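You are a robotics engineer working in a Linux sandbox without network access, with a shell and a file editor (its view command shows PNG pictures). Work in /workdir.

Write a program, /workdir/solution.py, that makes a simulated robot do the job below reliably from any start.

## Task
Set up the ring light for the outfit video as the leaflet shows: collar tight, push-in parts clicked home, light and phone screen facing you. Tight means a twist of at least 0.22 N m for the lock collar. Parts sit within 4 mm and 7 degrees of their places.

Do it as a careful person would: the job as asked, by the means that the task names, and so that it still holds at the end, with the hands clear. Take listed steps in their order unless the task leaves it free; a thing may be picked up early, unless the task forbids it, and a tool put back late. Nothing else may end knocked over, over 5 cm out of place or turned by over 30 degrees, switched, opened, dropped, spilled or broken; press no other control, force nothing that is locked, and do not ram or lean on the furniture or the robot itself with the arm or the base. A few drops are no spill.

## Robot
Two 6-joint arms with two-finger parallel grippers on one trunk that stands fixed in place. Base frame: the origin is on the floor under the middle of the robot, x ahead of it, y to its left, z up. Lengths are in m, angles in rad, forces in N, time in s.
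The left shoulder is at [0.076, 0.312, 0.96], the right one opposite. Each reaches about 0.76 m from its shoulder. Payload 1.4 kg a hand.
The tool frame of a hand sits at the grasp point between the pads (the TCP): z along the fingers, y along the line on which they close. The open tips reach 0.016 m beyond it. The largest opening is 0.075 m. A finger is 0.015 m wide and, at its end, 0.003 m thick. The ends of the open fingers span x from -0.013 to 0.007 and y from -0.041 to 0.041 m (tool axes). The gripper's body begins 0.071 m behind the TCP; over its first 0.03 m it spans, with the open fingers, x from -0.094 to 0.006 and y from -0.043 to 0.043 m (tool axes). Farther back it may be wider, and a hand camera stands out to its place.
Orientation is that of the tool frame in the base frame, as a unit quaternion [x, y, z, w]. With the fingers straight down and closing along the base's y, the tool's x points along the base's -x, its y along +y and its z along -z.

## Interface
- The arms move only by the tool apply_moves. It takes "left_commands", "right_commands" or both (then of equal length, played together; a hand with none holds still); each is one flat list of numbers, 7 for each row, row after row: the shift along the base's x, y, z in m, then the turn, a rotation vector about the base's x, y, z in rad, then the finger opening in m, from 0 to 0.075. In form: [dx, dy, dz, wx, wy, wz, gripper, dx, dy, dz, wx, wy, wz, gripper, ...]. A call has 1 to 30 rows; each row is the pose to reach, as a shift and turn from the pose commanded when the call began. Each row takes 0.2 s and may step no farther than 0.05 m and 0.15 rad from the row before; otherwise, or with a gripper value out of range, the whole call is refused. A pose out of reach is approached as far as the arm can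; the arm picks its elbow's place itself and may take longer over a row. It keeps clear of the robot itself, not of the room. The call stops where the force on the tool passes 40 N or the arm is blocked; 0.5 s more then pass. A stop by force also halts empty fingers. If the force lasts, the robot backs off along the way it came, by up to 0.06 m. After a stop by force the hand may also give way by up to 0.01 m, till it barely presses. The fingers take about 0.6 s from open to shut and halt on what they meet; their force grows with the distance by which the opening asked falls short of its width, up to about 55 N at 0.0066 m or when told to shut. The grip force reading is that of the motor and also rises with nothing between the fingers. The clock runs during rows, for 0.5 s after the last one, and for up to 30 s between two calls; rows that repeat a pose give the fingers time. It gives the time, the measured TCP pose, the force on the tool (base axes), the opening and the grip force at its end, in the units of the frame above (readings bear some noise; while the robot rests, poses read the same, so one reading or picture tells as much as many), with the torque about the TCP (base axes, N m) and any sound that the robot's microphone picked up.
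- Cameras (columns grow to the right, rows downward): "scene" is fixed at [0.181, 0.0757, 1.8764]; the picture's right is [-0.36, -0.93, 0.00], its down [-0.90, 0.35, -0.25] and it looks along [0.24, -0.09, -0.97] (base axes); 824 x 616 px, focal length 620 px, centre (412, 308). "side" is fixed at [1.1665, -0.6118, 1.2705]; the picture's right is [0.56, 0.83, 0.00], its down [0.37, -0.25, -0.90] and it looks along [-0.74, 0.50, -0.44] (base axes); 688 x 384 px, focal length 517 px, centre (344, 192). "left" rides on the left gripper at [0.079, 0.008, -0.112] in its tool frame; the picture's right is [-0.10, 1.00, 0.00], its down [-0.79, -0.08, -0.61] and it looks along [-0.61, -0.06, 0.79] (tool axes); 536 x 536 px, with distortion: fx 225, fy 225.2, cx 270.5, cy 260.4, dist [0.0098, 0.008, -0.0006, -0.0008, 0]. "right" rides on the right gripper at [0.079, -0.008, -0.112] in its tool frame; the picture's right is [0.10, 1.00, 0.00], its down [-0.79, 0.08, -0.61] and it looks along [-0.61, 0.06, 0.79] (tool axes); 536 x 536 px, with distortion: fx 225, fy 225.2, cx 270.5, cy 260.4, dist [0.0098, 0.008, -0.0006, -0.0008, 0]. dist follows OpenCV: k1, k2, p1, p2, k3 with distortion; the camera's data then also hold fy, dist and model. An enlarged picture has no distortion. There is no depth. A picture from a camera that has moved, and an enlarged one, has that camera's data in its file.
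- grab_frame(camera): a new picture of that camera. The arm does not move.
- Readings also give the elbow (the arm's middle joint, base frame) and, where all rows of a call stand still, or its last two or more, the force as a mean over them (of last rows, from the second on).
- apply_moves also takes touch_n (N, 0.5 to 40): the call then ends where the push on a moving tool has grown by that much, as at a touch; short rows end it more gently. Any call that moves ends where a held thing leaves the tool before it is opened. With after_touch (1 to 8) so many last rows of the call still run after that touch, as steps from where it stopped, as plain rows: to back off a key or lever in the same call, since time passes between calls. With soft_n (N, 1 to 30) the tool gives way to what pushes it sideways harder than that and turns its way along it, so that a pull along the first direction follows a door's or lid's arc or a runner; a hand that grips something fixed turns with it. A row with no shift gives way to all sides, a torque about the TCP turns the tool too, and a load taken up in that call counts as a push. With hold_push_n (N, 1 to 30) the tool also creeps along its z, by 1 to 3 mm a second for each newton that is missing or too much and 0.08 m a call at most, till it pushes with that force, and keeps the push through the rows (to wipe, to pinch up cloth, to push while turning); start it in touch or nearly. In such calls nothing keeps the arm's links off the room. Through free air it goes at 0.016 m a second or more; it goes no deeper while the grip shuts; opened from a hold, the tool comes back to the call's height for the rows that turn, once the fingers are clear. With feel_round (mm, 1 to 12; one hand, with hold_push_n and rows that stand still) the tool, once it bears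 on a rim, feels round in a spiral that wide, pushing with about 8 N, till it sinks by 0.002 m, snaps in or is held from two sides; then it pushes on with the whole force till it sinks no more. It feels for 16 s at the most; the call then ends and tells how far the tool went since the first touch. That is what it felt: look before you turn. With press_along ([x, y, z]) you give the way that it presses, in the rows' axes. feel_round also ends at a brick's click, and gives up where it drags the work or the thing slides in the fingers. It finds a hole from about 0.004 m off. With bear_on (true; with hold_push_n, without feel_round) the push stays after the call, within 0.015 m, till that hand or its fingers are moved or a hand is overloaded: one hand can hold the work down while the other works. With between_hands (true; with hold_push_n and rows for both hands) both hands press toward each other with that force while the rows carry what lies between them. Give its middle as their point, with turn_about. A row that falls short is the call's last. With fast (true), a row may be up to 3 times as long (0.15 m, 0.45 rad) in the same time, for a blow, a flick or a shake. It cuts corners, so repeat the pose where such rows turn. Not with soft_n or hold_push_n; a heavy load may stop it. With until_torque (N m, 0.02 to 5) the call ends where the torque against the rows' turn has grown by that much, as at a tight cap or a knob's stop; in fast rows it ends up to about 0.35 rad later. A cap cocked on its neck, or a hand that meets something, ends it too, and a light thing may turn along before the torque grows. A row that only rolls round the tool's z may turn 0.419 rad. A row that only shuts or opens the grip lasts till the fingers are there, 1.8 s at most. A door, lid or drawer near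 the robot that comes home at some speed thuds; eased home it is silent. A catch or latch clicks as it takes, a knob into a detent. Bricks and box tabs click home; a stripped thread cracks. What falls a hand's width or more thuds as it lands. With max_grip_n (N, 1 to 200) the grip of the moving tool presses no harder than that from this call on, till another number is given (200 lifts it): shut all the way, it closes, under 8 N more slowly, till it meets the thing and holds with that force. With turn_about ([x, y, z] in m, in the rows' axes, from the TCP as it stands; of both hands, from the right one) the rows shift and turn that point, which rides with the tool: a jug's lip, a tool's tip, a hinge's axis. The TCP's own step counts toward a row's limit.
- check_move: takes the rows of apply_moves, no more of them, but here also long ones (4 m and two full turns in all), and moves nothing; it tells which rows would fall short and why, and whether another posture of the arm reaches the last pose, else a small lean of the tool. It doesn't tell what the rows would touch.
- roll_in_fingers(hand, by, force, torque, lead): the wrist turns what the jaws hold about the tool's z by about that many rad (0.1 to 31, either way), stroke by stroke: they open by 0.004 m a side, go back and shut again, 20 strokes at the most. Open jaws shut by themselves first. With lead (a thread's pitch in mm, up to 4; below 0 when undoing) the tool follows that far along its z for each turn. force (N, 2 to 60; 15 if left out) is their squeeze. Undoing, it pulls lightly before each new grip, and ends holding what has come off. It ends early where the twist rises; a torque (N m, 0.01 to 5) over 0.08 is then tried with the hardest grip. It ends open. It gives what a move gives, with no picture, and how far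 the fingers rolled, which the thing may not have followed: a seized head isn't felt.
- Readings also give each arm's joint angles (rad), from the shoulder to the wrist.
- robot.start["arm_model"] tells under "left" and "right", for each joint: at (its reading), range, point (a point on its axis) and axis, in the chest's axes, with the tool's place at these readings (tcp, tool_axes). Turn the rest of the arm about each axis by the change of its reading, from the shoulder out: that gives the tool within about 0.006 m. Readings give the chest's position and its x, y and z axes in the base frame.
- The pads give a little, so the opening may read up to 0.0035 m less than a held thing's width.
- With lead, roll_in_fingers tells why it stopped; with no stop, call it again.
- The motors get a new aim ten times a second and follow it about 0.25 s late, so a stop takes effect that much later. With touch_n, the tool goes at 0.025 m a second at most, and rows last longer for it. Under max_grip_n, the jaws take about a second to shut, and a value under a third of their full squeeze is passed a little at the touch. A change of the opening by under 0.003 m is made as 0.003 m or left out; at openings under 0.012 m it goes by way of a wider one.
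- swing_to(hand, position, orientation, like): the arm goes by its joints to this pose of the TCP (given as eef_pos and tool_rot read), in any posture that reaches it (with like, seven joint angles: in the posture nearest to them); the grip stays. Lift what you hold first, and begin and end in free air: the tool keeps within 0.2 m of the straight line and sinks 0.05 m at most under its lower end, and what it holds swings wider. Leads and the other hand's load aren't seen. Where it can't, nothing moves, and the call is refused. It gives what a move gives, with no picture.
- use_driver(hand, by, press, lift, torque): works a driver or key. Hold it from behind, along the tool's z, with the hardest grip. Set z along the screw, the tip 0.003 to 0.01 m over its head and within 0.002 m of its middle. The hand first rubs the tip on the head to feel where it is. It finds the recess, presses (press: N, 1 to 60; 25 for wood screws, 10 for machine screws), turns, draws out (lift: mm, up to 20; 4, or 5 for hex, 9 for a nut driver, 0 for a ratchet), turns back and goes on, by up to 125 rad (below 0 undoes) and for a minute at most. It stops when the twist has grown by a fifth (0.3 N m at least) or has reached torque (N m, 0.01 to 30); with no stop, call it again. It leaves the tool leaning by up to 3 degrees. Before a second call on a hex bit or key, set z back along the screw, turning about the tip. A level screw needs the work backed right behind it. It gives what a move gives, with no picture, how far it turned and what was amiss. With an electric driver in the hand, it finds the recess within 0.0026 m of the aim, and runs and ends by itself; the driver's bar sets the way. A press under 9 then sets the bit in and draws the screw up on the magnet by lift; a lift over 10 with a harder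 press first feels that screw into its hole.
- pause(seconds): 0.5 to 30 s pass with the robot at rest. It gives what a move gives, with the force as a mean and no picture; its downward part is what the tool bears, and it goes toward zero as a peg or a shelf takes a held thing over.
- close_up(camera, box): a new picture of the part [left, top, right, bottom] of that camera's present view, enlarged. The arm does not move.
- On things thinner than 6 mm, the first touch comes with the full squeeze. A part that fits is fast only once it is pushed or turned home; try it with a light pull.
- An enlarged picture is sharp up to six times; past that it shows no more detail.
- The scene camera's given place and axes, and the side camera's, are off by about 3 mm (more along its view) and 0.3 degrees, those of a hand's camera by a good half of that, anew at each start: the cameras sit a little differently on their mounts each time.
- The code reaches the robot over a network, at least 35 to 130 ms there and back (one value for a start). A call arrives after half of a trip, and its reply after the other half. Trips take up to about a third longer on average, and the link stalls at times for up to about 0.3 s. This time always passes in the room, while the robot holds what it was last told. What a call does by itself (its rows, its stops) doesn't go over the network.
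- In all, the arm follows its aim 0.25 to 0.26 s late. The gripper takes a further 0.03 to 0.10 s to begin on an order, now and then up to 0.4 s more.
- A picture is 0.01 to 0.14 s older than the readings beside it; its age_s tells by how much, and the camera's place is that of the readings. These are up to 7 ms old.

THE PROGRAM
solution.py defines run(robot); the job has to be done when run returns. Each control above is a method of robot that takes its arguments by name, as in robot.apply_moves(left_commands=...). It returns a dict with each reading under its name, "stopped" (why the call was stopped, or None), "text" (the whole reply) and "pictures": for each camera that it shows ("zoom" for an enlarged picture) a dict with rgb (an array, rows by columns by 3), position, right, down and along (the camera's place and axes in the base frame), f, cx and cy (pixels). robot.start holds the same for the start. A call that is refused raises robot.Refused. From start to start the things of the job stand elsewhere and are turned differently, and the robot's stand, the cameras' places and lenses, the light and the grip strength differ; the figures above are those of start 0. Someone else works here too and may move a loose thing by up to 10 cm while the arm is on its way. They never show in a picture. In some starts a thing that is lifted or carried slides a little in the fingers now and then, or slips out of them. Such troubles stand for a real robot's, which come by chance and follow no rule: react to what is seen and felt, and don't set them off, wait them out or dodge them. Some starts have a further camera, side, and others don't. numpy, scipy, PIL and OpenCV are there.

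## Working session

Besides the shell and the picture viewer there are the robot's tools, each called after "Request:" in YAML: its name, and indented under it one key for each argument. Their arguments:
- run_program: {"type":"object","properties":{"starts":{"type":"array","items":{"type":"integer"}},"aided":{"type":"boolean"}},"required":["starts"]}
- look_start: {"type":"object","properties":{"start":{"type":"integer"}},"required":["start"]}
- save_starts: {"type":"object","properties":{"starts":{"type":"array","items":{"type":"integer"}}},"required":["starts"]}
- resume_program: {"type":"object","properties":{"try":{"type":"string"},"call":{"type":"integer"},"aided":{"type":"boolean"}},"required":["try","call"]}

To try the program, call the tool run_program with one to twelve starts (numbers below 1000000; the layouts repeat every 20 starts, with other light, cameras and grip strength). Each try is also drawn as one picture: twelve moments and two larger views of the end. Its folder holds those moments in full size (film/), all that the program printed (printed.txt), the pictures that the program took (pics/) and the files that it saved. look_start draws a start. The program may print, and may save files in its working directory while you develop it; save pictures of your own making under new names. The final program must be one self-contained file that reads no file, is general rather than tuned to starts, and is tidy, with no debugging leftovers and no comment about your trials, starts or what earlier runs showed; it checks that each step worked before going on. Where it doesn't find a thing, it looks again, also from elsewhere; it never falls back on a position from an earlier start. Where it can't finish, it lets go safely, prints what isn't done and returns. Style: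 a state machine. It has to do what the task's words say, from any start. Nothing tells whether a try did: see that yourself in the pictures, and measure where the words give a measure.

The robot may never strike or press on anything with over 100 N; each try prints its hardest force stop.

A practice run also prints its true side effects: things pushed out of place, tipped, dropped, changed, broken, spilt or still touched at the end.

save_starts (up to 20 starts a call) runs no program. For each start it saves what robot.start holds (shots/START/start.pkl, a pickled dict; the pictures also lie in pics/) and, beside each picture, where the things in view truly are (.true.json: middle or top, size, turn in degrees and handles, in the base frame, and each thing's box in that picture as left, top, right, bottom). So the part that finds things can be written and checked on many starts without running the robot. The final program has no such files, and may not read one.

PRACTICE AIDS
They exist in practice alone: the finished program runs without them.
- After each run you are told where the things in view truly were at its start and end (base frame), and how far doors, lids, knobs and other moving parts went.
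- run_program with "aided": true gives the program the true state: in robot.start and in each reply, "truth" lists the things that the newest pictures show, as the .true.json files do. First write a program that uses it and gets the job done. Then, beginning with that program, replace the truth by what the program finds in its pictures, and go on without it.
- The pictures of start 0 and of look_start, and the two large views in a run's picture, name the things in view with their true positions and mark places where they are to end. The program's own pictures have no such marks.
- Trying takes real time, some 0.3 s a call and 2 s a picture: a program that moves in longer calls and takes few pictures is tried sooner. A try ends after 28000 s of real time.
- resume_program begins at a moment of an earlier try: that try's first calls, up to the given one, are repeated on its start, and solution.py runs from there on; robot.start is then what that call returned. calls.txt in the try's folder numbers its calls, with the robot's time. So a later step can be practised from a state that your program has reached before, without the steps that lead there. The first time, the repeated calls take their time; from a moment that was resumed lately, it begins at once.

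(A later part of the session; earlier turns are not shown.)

```bash
cd /workdir; cat runs/048_start115/log.txt | cut -c1-200 | head -120
```

```text
#595 STATE recover ring light t 1048.8 wall 0
#596   left ring light ok  q0.66 s1 n405 moved [3.5 2.1 3.8] 2.3deg cpu0.3
#597 STATE survey ring light t 1050.8 wall 4
#598   scene base ok  q0.74 s0 n444 moved [-0.2 -0.2 -0.7] 0.2deg cpu0.2
#599   scene phone ok  q0.62 s0 n407 moved [-0.1  0.1 -0.1] 0.1deg cpu0.3
#599 STATE carry_on ring light t 1050.8 wall 7
#599 PLAN ring light none w  cpu0.0
#600   scene board BAD q0.24 s6 n557 moved [15.   6.2  0.1] 2.1deg cpu0.3
#600   scene board BAD q0.21 s1 n589 moved [ 0.9  6.6 -0.3] 0.1deg cpu0.3
#600   scene board ok  q0.70 s2 n658 moved [-9.9  2.4 -0.5] 0.4deg cpu0.2
#601   scene board ok  q0.60 s2 n637 moved [-0.5  0.2  1.2] 0.1deg cpu0.2
#602   scene board ok  q0.62 s1 n675 moved [-0.1  0.7  0.3] 0.1deg cpu0.2
#602 PLAN ring light 0/1:l30>54 w 0.0226 cpu0.0
#604   move left 38 travel line_up at [525. 221. 955.] short [ 0.4 -2.9  1.9] 0.1deg F [-1.  0. -1.] w22.6
#605   left board ok  q0.46 s2 n441 moved [-0.8  2.8 -0.7] 0.5deg cpu0.2
#605   left ring light ok  q0.64 s0 n282 moved [ 1.4 -2.6 -0.8] 1.1deg cpu0.2
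#606   move left 5 line line_up at [525. 218. 943.] short [-0.5  0.4  0.1] 0.6deg F [ 7.  2. -1.] w22.6
#606   settle [ 0.89  1.8  -0.14  7.55 -7.46  0.09] [0 0 0 0 1 1] [ 0.    0.    0.    0.   -4.9   5.12]
#607   move left 2 settle settle at [526. 219. 942.] short [-0.4 -0.6  0.3] 0.3deg F [ 3.  1. -1.] w22.6
#607   settle [-0.27 -1.23  0.7  -1.6  -4.72 -1.32] [0 0 0 0 1 0] [ 0.   -0.    0.    0.    3.86  0.  ]
#608   left board BAD q0.38 s6 n389 moved [-1.5  1.5  0.2] 0.6deg cpu0.2
#608   left ring light ok  q0.63 s0 n285 moved [1.1 0.2 0.4] 0.8deg cpu0.3
#609   left board ok  q0.46 s1 n445 moved [-0.4  0.9  0.5] 0.2deg cpu0.1
#609   left board ok  q0.46 s1 n447 moved [-0.2  0.7  0.2] 0.2deg cpu0.1
#609 DOUBT 5.3713943110876485
#610   move right 26 travel watcher at [403.  96. 847.] short [ 0.6 -1.3 -6. ] 0.7deg F [0. 1. 2.] w75.1
#611   right board BAD q0.30 s0 n489 moved [-0.5 -0.5 -0.7] 0.3deg cpu0.1
#611   right ring light ok  q0.71 s5 n447 moved [ 2.  -8.  -4.6] 5.3deg cpu0.2
#612   move left 9 line line_up at [526. 218. 940.] short [0.7 0.  1.7] 0.2deg F [-4.  0. -3.] w22.6
#613   left board BAD q0.36 s3 n466 moved [-0.6  2.2 -0.9] 0.4deg cpu0.1
#613   left ring light ok  q0.64 s5 n288 moved [1.6 9.1 1. ] 0.6deg cpu0.2
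#614   right board BAD q0.29 s4 n454 moved [-0.7 -0.6 -0.6] 0.3deg cpu0.1
#614   right ring light ok  q0.72 s5 n496 moved [ -0.4 -10.3  -2.2] 0.8deg cpu0.2
#615   move right 26 travel park at [ 242. -463. 1112.] short [-0.9 -1.1  2.8] 0.4deg F [ 1.  1. -2.] w75.1
#615   settle [-1.22  0.53  3.44 -3.15  4.9   1.41] [0 1 0 0 1 1] [  0.    -7.85   0.     0.    -2.71 -15.59]
#616   move left 2 settle settle at [525. 218. 943.] short [ 0.3 -0.  -0. ] 0.5deg F [ 2.  1. -2.] w22.3
#616   settle [  1.86   0.09   0.12  -3.32  -6.73 -11.44] [0 0 0 0 0 1] [0.   0.   0.   0.   0.   9.94]
#617   move left 2 settle settle at [526. 218. 943.] short [-0.2  0.6 -0.4] 0.4deg F [ 5.  2. -1.] w22.3
#617   settle [-0.7  -0.16 -0.31 -7.52  3.93 -0.21] [0 0 0 0 0 1] [ 0.    0.    0.    0.    0.   -3.82]
#618   move left 2 settle settle at [526. 218. 943.] short [-0.5 -0.9  0.4] 0.2deg F [-1.  0. -2.] w22.3
#619   move left 8 line insert at [527. 218. 927.] short [-0.4  0.  -1.7] 0.1deg F [-1.  0.  1.] w22.3
#621   move left 4 push insert at [527. 220. 922.] short [ 0.1 -1.6  3.6] 0.7deg F [ 2. -0.  9.] w22.3 push [-0. -0. -7.]
#623   left board ok  q0.46 s1 n488 moved [-0.8 -0.9 -0.1] 0.3deg cpu0.1
#623   left ring light ok  q0.67 s12 n293 moved [ 0.5 12.3  2.5] 5.0deg cpu0.1
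#623 HEIGHT [ -2.29  24.5    1.8  102.08  12.85  -2.48]
#624   move left 7 line insert at [523. 220. 942.] short [1.8 0.1 6.7] 0.6deg F [ 1.  0. -3.] w22.3
#625   move left 4 travel line_up at [525. 215. 967.] short [ 0.3 -1.  -0.5] 0.6deg F [-3. -2. -4.] w22.3
#626   left board ok  q0.45 s1 n479 moved [1.  1.2 0.8] 0.1deg cpu0.1
#626   left ring light ok  q0.68 s0 n292 moved [-0.1  1.1 -0.1] 0.5deg cpu0.2
#627   move left 6 line line_up at [526. 215. 950.] short [-0.4 -0.3 -2.1] 0.5deg F [ 3.  1. -0.] w22.3
#627   settle [-2.2  -1.32 -2.56 -4.61  8.65 -0.61] [0 1 0 0 1 1] [ 0.    6.56 -0.   -0.    3.5  -3.88]
#628   move left 2 settle settle at [526. 214. 948.] short [-0.   0.3 -0.8] 0.3deg F [ 1.  0. -1.] w22.3
#628   settle [-1.14  0.73 -0.73  1.7   4.46 -0.42] [0 0 0 0 1 1] [ 0.    0.    0.    0.   -2.89 -5.33]
#629   left board BAD q0.38 s1 n418 moved [-0.9  1.  -0.2] 0.3deg cpu0.2
#629   left ring light ok  q0.66 s0 n294 moved [-0.1  0.3 -0.1] 0.2deg cpu0.3
#630   left board ok  q0.49 s1 n459 moved [-0.4  0.7  0.2] 0.1deg cpu0.1
#630   left board ok  q0.48 s0 n461 moved [0.1 0.5 0.2] 0.1deg cpu0.1
#630 DOUBT 2.7418643446481727
#631   move right 24 travel watcher at [403.  94. 846.] short [ 0.9  2.1 -2. ] 0.5deg F [ 1. -0.  1.] w75.1
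#632   right board BAD q0.30 s1 n477 moved [-0.7 -0.3 -0.7] 0.4deg cpu0.1
#632   right ring light ok  q0.69 s6 n444 moved [ -1.6 -11.6  -0. ] 1.0deg cpu0.1
#633   move left 5 line line_up at [529. 227. 940.] short [-0.1  0.4  1.1] 0.4deg F [-8. -3. -3.] w22.3
#634   left board BAD q0.34 s0 n470 moved [ 0.3  1.1 -0.5] 0.2deg cpu0.2
#634   left ring light ok  q0.65 s6 n294 moved [ 2.1 10.2  1.3] 0.9deg cpu0.2
#635   right board BAD q0.27 s4 n442 moved [-0.7 -0.3 -0.3] 0.4deg cpu0.1
#635   right ring light ok  q0.71 s6 n502 moved [  0.1 -11.4  -1.4] 1.2deg cpu0.1
#636   move right 24 travel park at [ 240. -464. 1112.] short [ 0.2 -0.2  3.1] 0.3deg F [ 1. -0. -0.] w75.1
#636   settle [-1.64  0.35  0.8  -9.27 -3.12 -3.29] [0 0 0 0 0 1] [ 0.    0.    0.    0.    0.   -7.62]
#637   move left 2 settle settle at [529. 227. 941.] short [-0.6 -0.  -0.1] 0.1deg F [ 1.  1. -1.] w22.3
#637   settle [ -0.9    0.54   0.74  -7.96  -8.91 -10.27] [0 0 0 0 0 1] [ 0.    0.    0.    0.    0.   -3.46]
#638   move left 2 settle settle at [529. 227. 941.] short [0.3 0.  0. ] 0.1deg F [-0. -0. -2.] w22.3
#638   settle [ -0.1    0.61   0.78  -7.81 -10.9  -10.27] [0 0 0 0 0 0] [0. 0. 0. 0. 0. 0.]
#639   move left 8 line insert at [528. 226. 924.] short [ 1.4  0.4 -0.1] 0.3deg F [0. 0. 0.] w22.3
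#641   move left 4 push insert at [527. 227. 920.] short [ 0.5 -0.9  3.4] 0.7deg F [2. 1. 9.] w22.3 push [-0. -0. -7.]
#643   left board ok  q0.48 s0 n488 moved [-0.1  0.4 -0.1] 0.1deg cpu0.1
#643   left ring light ok  q0.68 s9 n292 moved [ 1.3  9.8 -0.3] 3.6deg cpu0.1
#643 HEIGHT [-2.93 13.32  0.27 67.88 16.61 -2.03]
#644   move left 7 line insert at [524. 226. 946.] short [ 1.1 -0.1  3.4] 0.5deg F [ 3.  0. -2.] w22.3
#645   move left 4 travel line_up at [525. 226. 963.] short [ 0.1 -0.6  3.7] 1.1deg F [-3. -2. -4.] w22.3
#646   left board ok  q0.47 s0 n471 moved [1.  0.6 0.8] 0.1deg cpu0.1
#646   left ring light ok  q0.66 s0 n291 moved [-0.3  1.7  0.4] 0.8deg cpu0.1
#647   move left 5 line line_up at [525. 226. 947.] short [ 0.8 -0.4  0.2] 0.3deg F [-3. -1. -1.] w22.3
#647   settle [-0.56 -0.45 -0.23  0.95  6.03  0.09] [0 0 0 0 0 1] [ 0.    0.    0.    0.    0.   -3.43]
#648   left board BAD q0.41 s2 n399 moved [-0.4  1.9 -0.4] 0.2deg cpu0.2
#648   left ring light ok  q0.64 s0 n293 moved [-0.2  1.  -0.3] 0.5deg cpu0.2
#649   left board ok  q0.50 s0 n453 moved [-0.1  0.6  0.1] 0.1deg cpu0.1
#649   left board ok  q0.49 s0 n453 moved [0.1 0.4 0.2] 0.1deg cpu0.1
#649 DOUBT 2.9264025178101445
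#650   move right 24 travel watcher at [407.  95. 846.] short [-1.6 -0.  -2.2] 0.4deg F [-0. -0.  1.] w75.1
#651   right board BAD q0.29 s1 n486 moved [-0.8 -0.6 -0.8] 0.4deg cpu0.1
#651   right ring light ok  q0.69 s6 n453 moved [ -1.9 -11.8   1.3] 0.9deg cpu0.2
#652   move left 5 line line_up at [530. 235. 941.] short [-1.4  0.2 -1.2] 0.3deg F [-3. -2. -2.] w22.3
#653   left board BAD q0.36 s1 n440 moved [ 0.3  1.5 -0.4] 0.2deg cpu0.2
#653   left ring light ok  q0.69 s3 n290 moved [ 3.2 -5.3 -2.3] 0.6deg cpu0.2
#654   right board BAD q0.31 s4 n426 moved [-0.6 -0.6 -0.4] 0.4deg cpu0.1
#654   right ring light ok  q0.70 s15 n506 moved [-2.   4.3  3.1] 0.4deg cpu0.1
#655   move right 24 travel park at [ 238. -464. 1114.] short [ 2.8 -0.8  0.7] 0.2deg F [-2.  1. -4.] w75.1
#655   settle [-2.38  1.47 -2.81  2.33  2.13 -0.53] [0 0 0 0 1 1] [  0.   -0.    0.    0.   -5.9 -10.8]
#656   move left 2 settle settle at [529. 236. 942.] short [-0.4  0.7 -1.2] 0.3deg F [ 1. -0. -1.] w22.3
#656   settle [-0.83  1.68 -3.3   3.66 -6.12 -6.65] [0 0 0 0 1 1] [ 0.   -0.    0.    0.   -5.94 -2.81]
#657   move left 2 settle settle at [528. 237. 941.] short [ 1.2 -0.2  0.4] 0.3deg F [-2.  0. -2.] w22.3
#657   settle [  1.81  -0.51  -2.12  -3.5  -12.63  -6.17] [0 0 0 0 1 1] [ 0.    0.   -0.    0.    2.17  8.99]
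#658   move left 2 settle settle at [528. 236. 942.] short [ 0.4  0.  -0.8] 0.2deg F [-4. -1. -3.] w22.3
#659   move left 10 line insert at [530. 237. 923.] short [-1.8 -0.1 -1.3] 0.5deg F [ 1.  0. -1.] w22.3
#661   move left 4 push insert at [528. 237. 918.] short [1.5 0.  2.7] 0.6deg F [-2.  0.  7.] w22.3 push [-0. -0. -7.]
#663   left board ok  q0.48 s3 n472 moved [2.4 0.2 0.5] 0.2deg cpu0.1
#663   left ring light ok  q0.67 s12 n291 moved [ 1.3 11.7 -1.5] 5.4deg cpu0.1
#663 HEIGHT [ -1.83  22.81  -1.46 109.47   8.72 -10.62]
#664   move left 7 line insert at [527. 237. 946.] short [ 0.2 -0.7  2.9] 0.5deg F [-1.  0. -3.] w22.3
#665   move left 4 travel line_up at [527. 235. 963.] short [ 0.5 -0.5  1.5] 0.8deg F [-5. -2. -2.] w22.3
#666   left board ok  q0.55 s1 n375 moved [-1.6 -1.2  0. ] 0.5deg cpu0.1
#666   left ring light ok  q0.68 s0 n291 moved [-0.3  2.6 -0.7] 1.3deg cpu0.1
#667   move left 6 line line_up at [526. 233. 942.] short [2.5 0.9 3.5] 0.2deg F [-7. -3. -3.] w22.3
#667   settle [ 2.87  1.52  3.48  2.87 -2.58  0.24] [1 1 0 0 0 1] [ 2.56 -7.92  0.    0.    0.    3.27]
#668   move left 2 settle settle at [527. 234. 946.] short [-0.9  0.3 -1.2] 0.2deg F [-0.  0. -2.] w22.3
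#668   settle [-0.43  0.72 -1.08  3.29  8.47  0.54] [0 0 0 0 1 1] [ 0.    0.    0.    0.   -3.27 -2.51]
#669   left board ok  q0.45 s3 n371 moved [ 1.1 -1.8 -0.2] 0.3deg cpu0.2
#669   left ring light ok  q0.67 s0 n294 moved [-0.3  0.6 -0.1] 0.3deg cpu0.2
#669 DOUBT 2.9248688681374637
#670   move right 26 travel watcher at [382. 131. 844.] short [ 0.3  0.7 -0.7] 0.4deg F [-0. -0.  2.] w75.1
```

```bash
cd /workdir; cat src/f_plan.py; cat dev/m.py; cat dev/ld.py
```

```text
# ---------------------------------------------------------------------------------------------------------------------
# Choosing grips

STAND_OFF = .055
LIFT = .035
RELAY_COST = 6.
AWKWARD = 8.
GRAZE = -.003
SKEWS = np.radians([0, -16, 16, -32, 32])
NO_POINTS = np.zeros((0, 3))


def backed(tool, distance):
    return tool @ shift(-distance * UP)


def jaw_room(width):
    return min(width + (.018 if width > .01 else .028), OPEN)


def resting(world, shape, T):
    """The poses T, raised or lowered onto the floor, or for the crossbar onto its two low rests."""
    points = apply(T, shape.cloud)
    local = apply(inv(world.board.pose()), points)[..., None, :2] / MM
    on_rest = (abs(local - np.array(RESTS)[:, :2]) < REST_SIZE[:2]).all(-1).any(-1) & (shape is CROSSBAR.shape)
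    return raised(T, (world.floor(points, 0) + REST_SIZE[2] * MM * on_rest - points[..., 2]).max(-1))


def free_places(world, thing, ups, yaws, count, keep_out=NO_POINTS):
    """For each way of lying, a few roomy poses on the board within easy reach, with their costs."""
    board, half, cell = world.board.pose(), BOARD.shape.high[:2], .004
    points = apply(inv(board), np.r_[world.obstacles(without=[thing]), keep_out])
    lowest, overhang = (.007, .045) if thing.kind is CROSSBAR else (.003, -.012)
    points = points[(points[:, 2] > lowest) & (points[:, 2] < .15) & (abs(points[:, :2]) < half + .08).all(1), :2]

    def cells(xy):
        return tuple(np.moveaxis(((xy + half + .08) / cell).astype(int), -1, 0))

    free = np.ones(np.add(cells(half + .08), 1), 'u1')
    free[cells(points)] = 0
    room = cv2.distanceTransform(free, cv2.DIST_L2, 5) * cell
    spots = np.stack(np.meshgrid(np.arange(-.42, .421, .01), np.arange(-.14, .141, .01), 0), -1).reshape(-1, 3)
    placed = apply(board, spots)
    reach = np.min([norm(placed[:, :2] - arm.shoulder[:2]) for arm in world.arms], 0)
    remoteness = 15 * (abs(reach - .4) - .03).clip(0) + norm(placed - thing.middle())
    poses, costs = [], []
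    for up, yaw in itertools.product(ups, yaws):
        T = turn(2, yaw) @ upright(up) @ shift(-thing.shape.middle)
        outline = np.unique((apply(T, thing.shape.cloud)[:, :2] / .008).round(), axis=0) * .008
        inside = np.flatnonzero((np.maximum(-spots[:, :2] - outline.min(0), spots[:, :2] + outline.max(0)) < half + overhang).all(1))
        gaps = room[cells(spots[inside, None, :2] + outline)].min(1)
        prices = np.where(gaps > .011, remoteness[inside] + .05 / gaps.clip(.001, .05) - 1, np.inf)
        for _ in range(count):
            if np.isfinite(prices).any():
                spot = spots[inside[prices.argmin()]]
                poses.append(resting(world, thing.shape, board @ shift(spot) @ T))
                costs.append(prices.min())
                prices[norm(spots[inside] - spot) < .07] = np.inf
    return np.reshape(poses, (-1, 4, 4)), np.array(costs)


def makeshift_grips(thing, arms):
    """Grips within reach that sit higher on the thing, or are skewed about the vertical so that the pads' edges take it."""
    T, (grips, widths, costs, _) = thing.pose(), thing.kind.grips
    tools, cloud = T @ grips, apply(T, thing.shape.cloud)
    pads = shift(tools[:, :3, 3] + .008 * tools[:, :3, 2])
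    for skew, lift in list(itertools.product(SKEWS, (0, .004)))[1:]:
        turned = raised(pads @ turn(2, skew) @ inv(pads) @ tools, lift)
        reached = np.any([np.isfinite(strain(arm.solve(turned))) for arm in arms], 0)
        for k in np.flatnonzero(reached & (abs(tools[:, 2, 1]) < .3) & (tools[:, 2, 2] < -.3)):
            x, y, z = apply(inv(turned[k]), cloud).T
            between = y[(z < .015) & (x < .005) & (x > z - .023)]
            if len(between) > 6 and widths[k] - .001 < np.ptp(between) < OPEN - .01:
                tool = turned[k] @ shift([0, (between.min() + between.max()) / 2, 0])
                if hand_hulls(jaw_room(np.ptp(between))).gap(tool, cloud, .005) > .0035:
                    yield inv(T) @ tool, np.ptp(between), costs[k] + 2 + 12 * abs(skew) + 300 * lift, True, skew


@dataclass
class Leg:
    """One pick and place: the arm, its tool's pose in the thing's frame, and which goal or stopover the thing goes to."""
    arm: Arm
    grip: np.ndarray
    width: float
    skew: float = 0.
    goal: int = 0
    stopover: np.ndarray = None


class Planner:
    """Finds the cheapest chain of grips that takes a thing to one of the goal poses; clearances are checked lazily."""

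    def __init__(self, world, thing, goals, rise=LIFT, goal_costs=0., seating=False, tilt_cost=1.5, makeshift=False, without=None):
        self.world, self.thing, self.tilt_cost, self.goals, self.chain = world, thing, tilt_cost, len(goals), []
        if not len(goals):
            raise Setback(f'there is no room for the {thing.name}')
        held = isinstance(thing.parent, Arm)
        self.arms = [thing.parent] if held else world.arms
        offers = [(inv(thing.local), thing.parent.width, 0., False, 0.)] if held else self.offers(makeshift)
        self.grips, self.widths, self.grip_costs, rough, self.skews = map(np.array, zip(*offers))
        self.cloud = world.obstacles(without=[thing, without])
        self.poses, self.rises = [thing.pose(), *goals], [LIFT] + [rise] * len(goals)
        self.costs = np.array([self.reach(T, height) for T, height in zip(self.poses, self.rises)])
        self.costs[1:] += np.reshape(goal_costs, (-1, 1)) + np.tile(np.where(rough & seating, np.inf, 0), len(self.arms))
        self.checked = set()
        if held:
            self.costs[0], self.checked = 0, {(0, 0)}

    def offers(self, makeshift):
        """The grips to choose from, each with its width, cost, roughness and skew."""
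        thing = self.thing
        nearer = min(self.arms, key=lambda arm: norm(arm.shoulder - thing.middle()))
        thing.spin_toward(UP if abs(thing.pose()[2, 2]) < .97 else thing.middle() - nearer.shoulder)
        found = [(*offer, 0.) for offer in zip(*thing.kind.grips)]
        return found + list(makeshift_grips(thing, self.arms)) if makeshift else found

    def reach(self, T, rise):
        """Cost of each arm's grips on the thing at T, by reach and height over the floor."""
        tools = T @ self.grips
        costs = np.full((len(self.arms), len(tools)), np.inf, 'f4')
        useful = np.flatnonzero(tools[:, 2, 2] < .25)
        lowest = (tools[useful, 2, :3] @ hand_hulls(self.widths.min()).corners.T).min(1) + tools[useful, 2, 3]
        useful = useful[lowest > self.world.floor(T[:3, 3]) + GRAZE - BOARD_HEIGHT * (T is self.poses[0])]
        for row, arm in zip(costs, self.arms):
            cost = strain(arm.solve(tools[useful]))
            k = useful[np.isfinite(cost)]
            nearby = np.maximum(strain(arm.solve(backed(tools[k], STAND_OFF))), strain(arm.solve(raised(tools[k], rise))))
            row[k] = cost[np.isfinite(cost)] + .3 * nearby + self.grip_costs[k] / 2 + self.tilt_cost * (1 + tools[k, 2, 2])
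            row[k] += self.world.snag_costs(tools[k])
        return costs.ravel()

    def check(self, place, choice):
        """Add the cost of poor clearance to a grip at a place."""
        if (place, choice) in self.checked:
            return
        self.checked.add((place, choice))
        arm, k = self.arms[choice // len(self.grips)], choice % len(self.grips)
        tool, rise = self.poses[place] @ self.grips[k], self.rises[place]
        gap = self.world.gap([(hand_hulls(self.widths[k] + slack), tool) for slack in (0, .008)], self.cloud, .012)
        for T in (tool, backed(tool, STAND_OFF / 2), backed(tool, STAND_OFF), raised(tool, rise / 2), raised(tool, rise)):
            if gap < GRAZE:
                break
            pieces = arm.body(arm.true_links(arm.solve(T)), jaw_room(self.widths[k]))
            gap = min(gap, self.world.floor_gap(pieces) + .005, *(hulls.gap(at, self.cloud, .012) for hulls, at in pieces))
        self.costs[place, choice] += np.interp(gap, (GRAZE, .001, .002, .004, .007, .012), (30, 9, 4, 1.5, .5, 0), left=np.inf)

    def add_stopovers(self, poses, costs):
        self.poses += list(poses)
        self.rises += [LIFT] * len(poses)
        self.costs = np.concatenate([self.costs] + [[self.reach(T, LIFT) + cost / 2] for T, cost in zip(poses, costs)])

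    def cheapest(self, relays):
        """The cheapest chain by present costs, as (from, grip, to) legs."""
        goals, stops = self.costs[1:1 + self.goals], self.costs[1 + self.goals:]
        onward, offers = [goals.min(0)], [None]
        for _ in range(relays):
            offers.append((stops + onward[-1]).min(1, keepdims=True) + RELAY_COST)
            onward.append(np.minimum(onward[0], (stops + offers[-1]).min(0)))
        chain, place = [], 0
        for depth in range(relays, -1, -1):
            choice = (self.costs[place] + onward[depth]).argmin()
            if not np.isfinite(self.costs[place, choice] + onward[depth][choice]):
                return []
            if onward[depth][choice] == onward[0][choice]:
                return chain + [(place, choice, 1 + goals[:, choice].argmin())]
            chain.append((place, choice, 1 + self.goals + (stops[:, choice] + offers[depth][:, 0]).argmin()))
            place = chain[-1][2]

    def price(self, chain):
        return sum(self.costs[a, k] + self.costs[b, k] + RELAY_COST for a, k, b in chain) - RELAY_COST if chain else np.inf

    def search(self, relays, rounds):
        best = []
        for n in range(rounds):
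            chain = self.cheapest(relays)
            if self.price(best) <= self.price(chain) + .1 + .004 * n:
                break
            for a, choice, b in chain:
                self.check(a, choice)
                self.check(b, choice)
            best = min(best, chain, key=self.price)
        return best

    def solve(self, stopovers=None):
        """Find the best chain and return its price; stopovers gives the poses where the thing may be set down on its way."""
        self.chain = self.search(0, 1500)
        if stopovers and self.price(self.chain) > RELAY_COST + 6:
            poses, costs = stopovers()
            if len(poses):
                for choice in np.flatnonzero(np.isfinite(self.costs[0])):
                    self.check(0, choice)
                self.add_stopovers(poses, costs)
                self.chain = min(self.chain, self.search(2, 400), key=self.price) or self.search(4, 600)
        return self.price(self.chain)

    def awkward(self):
        """Whether the chain's first pick is a poor one."""
        return not self.chain or self.costs[self.chain[0][:2]] > AWKWARD

    def leg(self):
        """The first leg of the best chain."""
        if not self.chain and not np.isfinite(self.solve()):
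            raise Setback(f'no grip reaches the {self.thing.name}')
        _, choice, place = self.chain[0]
        arm, k = self.arms[choice // len(self.grips)], choice % len(self.grips)
        return Leg(arm, self.grips[k], self.widths[k], self.skews[k], place - 1, self.poses[place] if len(self.chain) > 1 else None)
"""m.py RUN n1 n2_name ... : montage of fit overlays"""
import sys,glob,cv2,numpy as np
from mont import montage
run=glob.glob(f'/workdir/runs/{sys.argv[1]}*')[0];F=[]
for a in sys.argv[2:]:
    n,_,name=a.partition('_');F+=sorted(glob.glob(f'{run}/fit/{int(n):04d}_*{name}*'))
cols=2 if len(F)<=4 else 3 if len(F)<=9 else 4
montage([cv2.imread(f)[:,:,::-1] for f in F],'/workdir/v/a.jpg',cols,536 if cols<4 else 400)
from aid import *
import glob,re
from mont import montage
def load(d,n,name):
    calls=[int(l.split()[0]) for l in open(d+'/calls.txt') if 'close_up' in l];files=sorted(glob.glob(d+'/pics/*zoom.png'),key=lambda f:int(f.split('/')[-1].split('_')[0]))
    w,t,cam,f,c=unsnap(f'{d}/snap/s{n:04d}_{name}.pkl')
    return w,t,View(dict(rgb=cv2.imread(dict(zip(calls,files))[n])[:,:,::-1],f=f,cx=c[0],cy=c[1]),cam)
if __name__=='__main__':
  C=[]
  for d in sorted(glob.glob('/workdir/runs/047_*')):
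    L=open(d+'/log.txt').read();m=re.search(r'#(\d+) STATE insert ring',L)
    for fn in sorted(glob.glob(d+'/snap/s*')):
        n,name=fn.split('/')[-1][1:-4].split('_',1);n=int(n)
        if n<int(m.group(1)) or name not in('phone','ring_light'): continue
        w,t,v=load(d,n,name);P=apply(w.board.pose(),np.array(HOLDERS[RING])*MM+[0,0,.008]);u,z=v.project(P);s=v.f*MM/z
        if (u>20).all() and (u<v.size-20).all() and s>.75: 
            r=int(28*s);im=cv2.getRectSubPix(np.ascontiguousarray(v.rgb),(2*r,2*r),tuple(u));im=cv2.resize(im,(300,300),interpolation=cv2.INTER_CUBIC);cv2.circle(im,(150,150),2,(255,0,0),-1);cv2.putText(im,f'{d[-3:]} {n} {s:.1f}',(3,15),0,.5,(255,255,0));C.append((s,im))
  C.sort(key=lambda c:-c[0]);print(len(C));montage([c[1] for c in C[:12]],'/workdir/v/a.jpg',4,300)
```

```bash
cd /workdir/dev; ./py m.py 048_start115 611_ring 613_ring 614_ring 623_ring 671_ring 683_ring 749_ring 789_ring 787_ring
```

```text
(no output)
```

View /workdir/v/a.jpg

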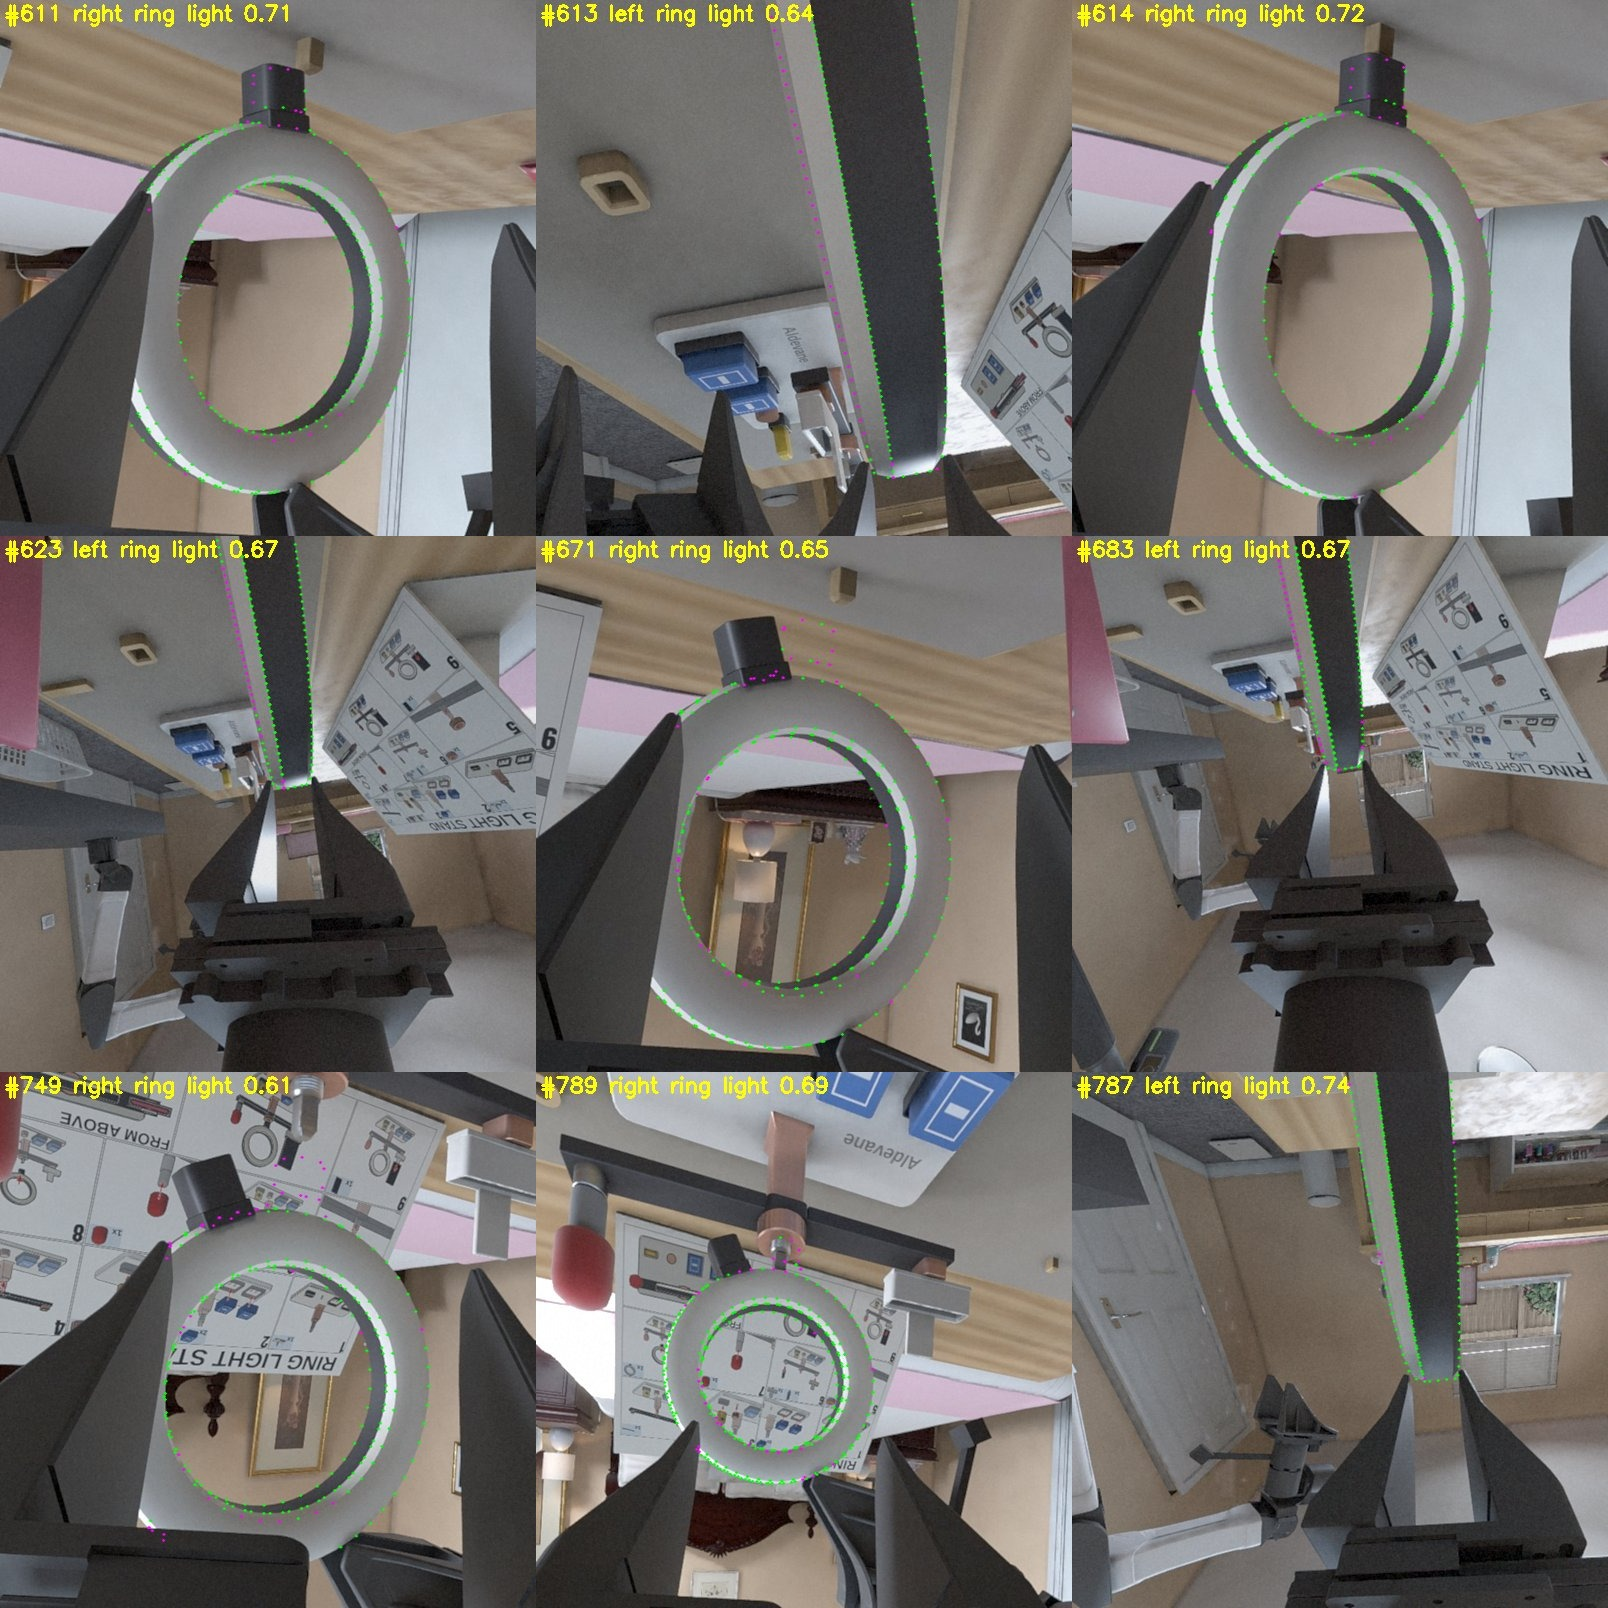

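```bash
cd /workdir; cat src/c_world.py
```

```text
# ---------------------------------------------------------------------------------------------------------------------
# What is known: one Kalman filter over the arms' errors, the cameras' mounts and the things' poses

class Filter:
    def __init__(self):
        self.cov = np.zeros((0, 0))
        self.members = []

    def join(self, member, spread):
        start = len(self.cov)
        self.cov = np.pad(self.cov, (0, len(spread)))
        self.members.append(member)
        member.slot = slice(start, len(self.cov))
        self.renew(member.slot, spread)

    def renew(self, slot, spread, keep=0.):
        self.cov[slot] *= keep
        self.cov[:, slot] *= keep
        self.cov[slot, slot] += np.diag(np.square(spread)) * (1 - keep ** 2)

    def rows(self, node, other, about):
        """How the state moves node against other, as a twist about a point."""
        rows = np.zeros((6, len(self.cov)))
        for frame, sign in ((node, 1), (other, -1)):
            while frame:
                rows[:, frame.slot] += sign * frame.twists()
                frame = frame.parent
        return adjoint(shift(-about)) @ rows

    def spread(self, node, other, about):
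        rows = self.rows(node, other, about)
        return rows @ self.cov @ rows.T

    def learn(self, node, other, T, about, weight, pull=0.):
        """Take in that node was measured at T, given other's present pose, with this information on its twist."""
        before = other.pose() if other else np.eye(4)
        total = np.zeros(len(self.cov))
        for _ in range(3):
            moved = (other.pose() if other else np.eye(4)) @ inv(before)
            centre, back = apply(moved, about), np.kron(np.eye(2), moved[:3, :3].T)
            rows = back @ self.rows(node, other, centre)
            miss = back @ untwist(moved @ T @ inv(node.pose()), centre) + rows @ total
            gain = self.cov @ rows.T @ np.linalg.inv(np.eye(6) + weight @ rows @ self.cov @ rows.T)
            step = gain @ (pull + weight @ miss) - total
            total += step
            for member in self.members:
                member.correct(step[member.slot])
        self.cov -= gain @ weight @ rows @ self.cov
        self.cov = (self.cov + self.cov.T) / 2


class Frame:
    """A pose that is carried by a parent (None: the room) and estimated."""

    def __init__(self, state, parent, local, spread):
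        self.state, self.parent, self.local = state, parent, local
        state.join(self, spread)

    def pose(self):
        return self.parent.pose() @ self.local if self.parent else self.local

    def twists(self):
        return adjoint(self.pose())

    def correct(self, step):
        self.local = self.local @ twist(step)

    def hang_on(self, parent):
        """Let another frame carry it from now on."""
        T = self.pose()
        change = np.eye(len(self.state.cov))
        change[self.slot] = adjoint(inv(T)) @ self.state.rows(self, parent, ORIGIN)
        self.state.cov = change @ self.state.cov @ change.T
        self.parent, self.local = parent, inv(parent.pose()) @ T if parent else T


class Thing(Frame):
    known = examined = lingers = False
    moves = 0

    def __init__(self, state, name, kind):
        super().__init__(state, None, np.eye(4), np.zeros(6))
        self.name, self.kind, self.shape = name, kind, kind.shape

    def middle(self):
        return apply(self.pose(), self.shape.middle)

    def near(self, other):
        return norm(self.middle() - other.middle()) < .16 + other.shape.radius

    def carrier(self):
        """The arm that holds it or what it sits on, if any."""
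        frame = self.parent
        while isinstance(frame, Thing):
            frame = frame.parent
        return frame

    def rides_on(self, other):
        return self.parent is other or isinstance(self.parent, Thing) and self.parent.rides_on(other)

    def loosen(self, mm, degrees, axes=None, about=None):
        """Allow that it has moved by about so much, along and about these axes (the room's if none are given)."""
        frame = np.eye(4) if axes is None else axes.copy()
        frame[:3, 3] = self.middle() if about is None else about
        A = adjoint(inv(self.pose()) @ frame) * np.r_[np.ones(3) * mm * MM, np.ones(3) * np.radians(degrees)]
        self.state.cov[self.slot, self.slot] += A @ A.T

    def jolt(self, mm):
        """Allow that any point of it has moved by about so much."""
        self.loosen(mm, np.degrees(self.shape.sway(mm)), self.pose())

    def spin_toward(self, direction):
        """Choose a round thing's frame so that its x axis leans this way."""
        if self.kind.round:
            x, y = direction @ self.pose()[:3, :2]
            spin = turn(2, np.arctan2(y, x))
            self.local = self.local @ spin
            self.state.cov[self.slot] = adjoint(spin.T) @ self.state.cov[self.slot]
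            self.state.cov[:, self.slot] = self.state.cov[:, self.slot] @ adjoint(spin)

    def allow(self, move, about):
        """Allow that it has made about this move, a twist about a point."""
        local = adjoint(inv(self.pose()) @ shift(about)) @ move
        self.state.cov[self.slot, self.slot] += np.outer(local, local)

    def put(self, T, mm, degrees, parent=None):
        """Forget where it was and take it to be at T."""
        self.parent, self.local = parent, inv(parent.pose()) @ T if parent else T
        self.known, self.lingers = True, False
        self.state.renew(self.slot, np.zeros(6))
        self.loosen(mm, degrees)

    def tie(self, other, T, mm, degrees, axes=None, about=None):
        """Take in that it lies at T, as far as these spreads go (inf: no word on that direction)."""
        A = np.kron(np.eye(2), np.eye(3) if axes is None else axes[:3, :3])
        A = A / np.r_[np.ones(3) * mm * MM, np.ones(3) * np.radians(degrees)]
        self.state.learn(self, other, T, self.middle() if about is None else about, A @ A.T)


# ---------------------------------------------------------------------------------------------------------------------
# Pictures: fitting a model's edges

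NEAREST = .05
FEW_POINTS = 25


class View:
    """A picture with its camera's pose."""

    def __init__(self, picture, camera):
        self.rgb, self.camera, self.T = picture['rgb'], camera, camera.pose()
        self.f, self.centre = float(picture['f']), np.array([picture['cx'], picture['cy']], float)
        self.size = np.array(self.rgb.shape[1::-1])
        self.soft = cv2.GaussianBlur(self.rgb.astype('f4'), (0, 0), .9) + 25
        self.fields = {}

    def project(self, points):
        local = apply(inv(self.T), points)
        depth = np.maximum(local[..., 2], 1e-3)
        return local[..., :2] / depth[..., None] * self.f + self.centre, depth

    def crop(self, T, edges):
        """The pieces of a shape's edges that lie in the picture and not too near the lens, and which edges have one."""
        local = apply(inv(self.T) @ T, edges)
        flat, depth = local[..., :2] * self.f + self.centre * local[..., 2:], local[..., 2:]
        a, b = np.moveaxis(np.concatenate([flat, self.size * depth - flat, depth - NEAREST], -1), 1, 0)
        cuts = a / np.where(a == b, 1e-9, a - b)
        shares = np.c_[np.where(a < 0, cuts, 0).max(1), np.where(b < 0, cuts, 1).min(1)]
        within = (np.maximum(a, b) > 0).all(1) & (shares[:, 0] < shares[:, 1])
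        return (edges[:, :1] + shares[..., None] * np.diff(edges, axis=1))[within], within

    def rays(self, pixels):
        flat = (np.asarray(pixels, float) - self.centre) / self.f
        return np.insert(flat, 2, 1, -1) @ self.T[:3, :3].T

    def sample(self, pixels):
        pixels = (pixels - .5).astype('f4')
        return cv2.remap(self.soft, pixels[..., 0], pixels[..., 1], cv2.INTER_LINEAR, borderMode=cv2.BORDER_REPLICATE)

    def directions(self, shrink):
        """Edge directions as doubled angles, in a picture shrunk by this factor."""
        if shrink not in self.fields:
            small = cv2.resize(np.log(self.soft), None, fx=1 / shrink, fy=1 / shrink, interpolation=cv2.INTER_AREA)
            gx, gy = cv2.Sobel(small, -1, 1, 0) / 8, cv2.Sobel(small, -1, 0, 1) / 8
            xx, yy, xy = (gx * gx).mean(2), (gy * gy).mean(2), (gx * gy).mean(2)
            strength = np.sqrt(xx + yy) + 1e-6
            self.fields[shrink] = np.dstack([xx - yy, 2 * xy]) / (strength * (strength + .025))[..., None]
        return self.fields[shrink]


class Outline:
    """Points on the edges of a shape that a view shows."""

    def __init__(self, view, shape, T, screens=(), most=400):
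        self.view = view
        eye = apply(inv(T), view.T[:3, 3])
        left, right = (shape.normals @ eye > shape.offsets)[shape.sides.T]
        shown = (left != right) | (left & shape.sharp)
        ends, within = view.crop(T, shape.vertices[shape.edges[shown]])
        left = left[shown][within]
        pixels, depths = view.project(apply(T, ends))
        spans = pixels[:, 1] - pixels[:, 0]
        lengths = norm(spans)
        totals = np.cumsum(lengths)
        self.step = max(3., lengths.sum() / (most * 1.7))
        marks = np.arange(self.step / 2, lengths.sum(), self.step)
        k = np.searchsorted(totals, marks).clip(None, len(totals) - 1)
        share = (totals[k] - marks) / lengths[k]
        weights = np.c_[share, 1 - share] / depths[k]
        points = (ends[k] * weights[..., None]).sum(1) / weights.sum(1, keepdims=True)
        placed = apply(T, points)
        at, depth = view.project(placed)
        keep = np.flatnonzero(((at > 4) & (at < view.size - 4)).all(1))
        keep = keep[shape.cast(eye, points[keep])[0] > 1 - .4 * MM / norm(points[keep] - eye)]
        self.unscreened = len(keep)
        for screen, place in screens:
            if len(keep):
                keep = keep[~screen.hides(place, view.T[:3, 3], placed[keep])]
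        k = k[keep]
        along = unit(spans[k]) * np.where(left[k], 1, -1)[:, None]
        self.points, self.pixels, self.normals = points[keep], at[keep], np.c_[-along[:, 1], along[:, 0]]
        self.count = len(keep)
        self.scale = view.f * MM / depth[keep].mean() if len(keep) else 1.

    def offsets(self, T, about):
        """How far the points lie along their normals with the shape at T, and how a twist changes that."""
        view, placed = self.view, apply(T, self.points)
        local = apply(inv(view.T), placed)
        depth = local[:, 2:].clip(1e-3)
        flat = local[:, :2] / depth
        slope = (np.c_[self.normals, -(self.normals * flat).sum(1)] * view.f / depth) @ view.T[:3, :3].T
        return ((flat * view.f + view.centre - self.pixels) * self.normals).sum(1), np.c_[slope, cross(placed - about, slope)]

    def search(self, reach):
        """Find the picture's four best edges of the right direction along each normal."""
        steps = np.arange(-reach - 2, reach + 3.)
        line = self.pixels[:, None] + self.normals[:, None] * steps[:, None]
        lanes = [self.view.sample(line + self.normals[:, None, ::-1] * [side, -side]) for side in (-2, 0, 2)]
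        mean = sum(lanes) / 3
        across = np.sqrt(((mean[:, 2:] - mean[:, :-2]) ** 2).mean(2)) / 2
        along = np.sqrt(((lanes[2] - lanes[0]) ** 2).mean(2))[:, 2:-2] / 4
        before, here, after = across[:, :-2], across[:, 1:-1], across[:, 2:]
        halo = cv2.dilate(across, np.ones((1, 9), 'u1'))[:, 1:-1]
        power = (here - 1.5 * along - .15 * halo - .3).clip(0) * (here > before) * (here >= after) / mean[:, 2:-2].mean(2)
        places = steps[2:-2] + (.5 * (after - before) / np.maximum(2 * here - before - after, 1e-6)).clip(-1, 1)
        best = np.argsort(-power, 1)[:, :4]
        self.places, self.powers = np.take_along_axis(places, best, 1), np.take_along_axis(power / (power + .02), best, 1)

    def match(self, offsets, blur):
        """The way to the edge that each point belongs to, and how sure that is."""
        ways = self.places - offsets[:, None]
        weights = self.powers * np.exp(-.5 * (ways / blur) ** 2)
        total = weights.sum(1)
        return (weights * ways).sum(1) / (total + 1e-9), total / (total + .2)

    def slide(self, reach):
        """The shift in the picture that lays the points best on its edges, and how well."""
        shrink = int(np.clip(round(reach / 16), 1, max(1, np.ptp(self.pixels, axis=0).max() // 25)))
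        n = int(np.ceil(reach / shrink))
        field = np.pad(self.view.directions(shrink), ((n + 1, n + 1), (n + 1, n + 1), (0, 0)))
        stride = max(1, self.count * n * n // 100000)
        (u, v), (x, y) = (self.pixels[::stride] / shrink + 1).astype(int).T, self.normals[::stride].T
        windows = np.lib.stride_tricks.sliding_window_view(field, (2 * n + 1, 2 * n + 1), (0, 1))[v, u]
        score = np.einsum('ncij,nc->ij', windows, np.c_[x * x - y * y, 2 * x * y].astype('f4')) / len(x)
        moves = np.arange(-n, n + 1)
        score *= 1 - .15 * (moves[:, None] ** 2 + moves ** 2) / n ** 2
        i, j = np.unravel_index(score.argmax(), score.shape)
        return np.array([moves[j], moves[i]]) * shrink, score[i, j]


@dataclass
class Fit:
    T: np.ndarray
    about: np.ndarray
    outline: Outline
    sure: np.ndarray
    weight: np.ndarray
    pull: np.ndarray
    surprise: float

    @property
    def quality(self):
        return self.sure.mean()

    @property
    def merit(self):
        return self.quality - .004 * self.surprise


def refine(view, shape, start, expected, cov, screens, blur):
    """Draw the shape from start onto the picture's edges, held by what was expected of it."""
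    T, about = start, apply(expected, shape.middle)
    prior = np.linalg.inv(cov + 1e-12 * np.eye(6))
    while True:
        outline = Outline(view, shape, T, screens)
        if outline.count < FEW_POINTS:
            return None
        finest = max(1., .25 * outline.scale)
        last = blur <= finest
        blur = max(blur, finest)
        outline.search(int(2.5 * blur) + 2)
        trust = min(outline.step / 40, 30 / outline.count)
        for stage in np.repeat(np.maximum(blur * np.array([1, .75, .5]), finest), 2):
            offsets, slopes = outline.offsets(T, about)
            ways, sure = outline.match(offsets, stage)
            weighted = slopes.T * sure * trust / stage ** 2
            away = untwist(T @ inv(expected), about)
            step = np.linalg.solve(weighted @ slopes + prior, weighted @ ways - prior @ away)
            T = twist(step, about) @ T
        if last:
            return Fit(T, about, outline, sure, weighted @ slopes, weighted @ (ways - slopes @ step), away @ prior @ away)
        blur /= 2.2


def spread_matrix(mm, degrees):
    return np.diag(np.square(np.r_[np.ones(3) * mm * MM, np.ones(3) * np.radians(degrees)]))


def fit_shape(view, shape, T, cov, screens=()):
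    """The best fit of a shape that is expected at T, with this covariance of its twist about its middle."""
    about = apply(T, shape.middle)
    outline = Outline(view, shape, T, screens)
    if outline.count < FEW_POINTS:
        return None
    slopes = outline.offsets(T, about)[1]
    moments = slopes.T @ slopes / outline.count
    doubt = np.sqrt(2 * np.trace(moments @ cov))
    moves = np.linalg.lstsq(outline.normals, slopes, rcond=1e-3)[0]
    gain = cov @ moves.T @ np.linalg.inv(moves @ cov @ moves.T + np.eye(2))
    values, vectors = np.linalg.eigh(cov - gain @ moves @ cov)
    root = vectors * np.sqrt(values.clip(0))
    values, vectors = np.linalg.eigh(root.T @ moments @ root)
    choices = [np.outer(shares, root @ vectors[:, k]) for k, shares in ((-1, (0, -.9, .9, -1.8, 1.8)), (-2, (0, -1.3, 1.3)))
               if values[k] > 2 ** 2]
    starts = []
    for ways in itertools.product(*choices):
        guess = twist(sum(ways, np.zeros(6)), about) @ T
        trial = Outline(view, shape, guess, screens, 200)
        if trial.count >= FEW_POINTS:
            move, score = trial.slide(min(2.5 * doubt + 2, 220))
            starts.append((score, twist(gain @ move, about) @ guess))
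    blur = np.clip(np.sqrt(values.clip(0).sum()), 2, 8)
    fits = [refine(view, shape, guess, T, cov, screens, blur) for _, guess in sorted(starts, key=lambda s: -s[0])[:3]]
    fits.append(refine(view, shape, T, T, cov, screens, np.clip(doubt, 2, 10)))
    return max(filter(None, fits), key=lambda fit: fit.merit, default=None)
```

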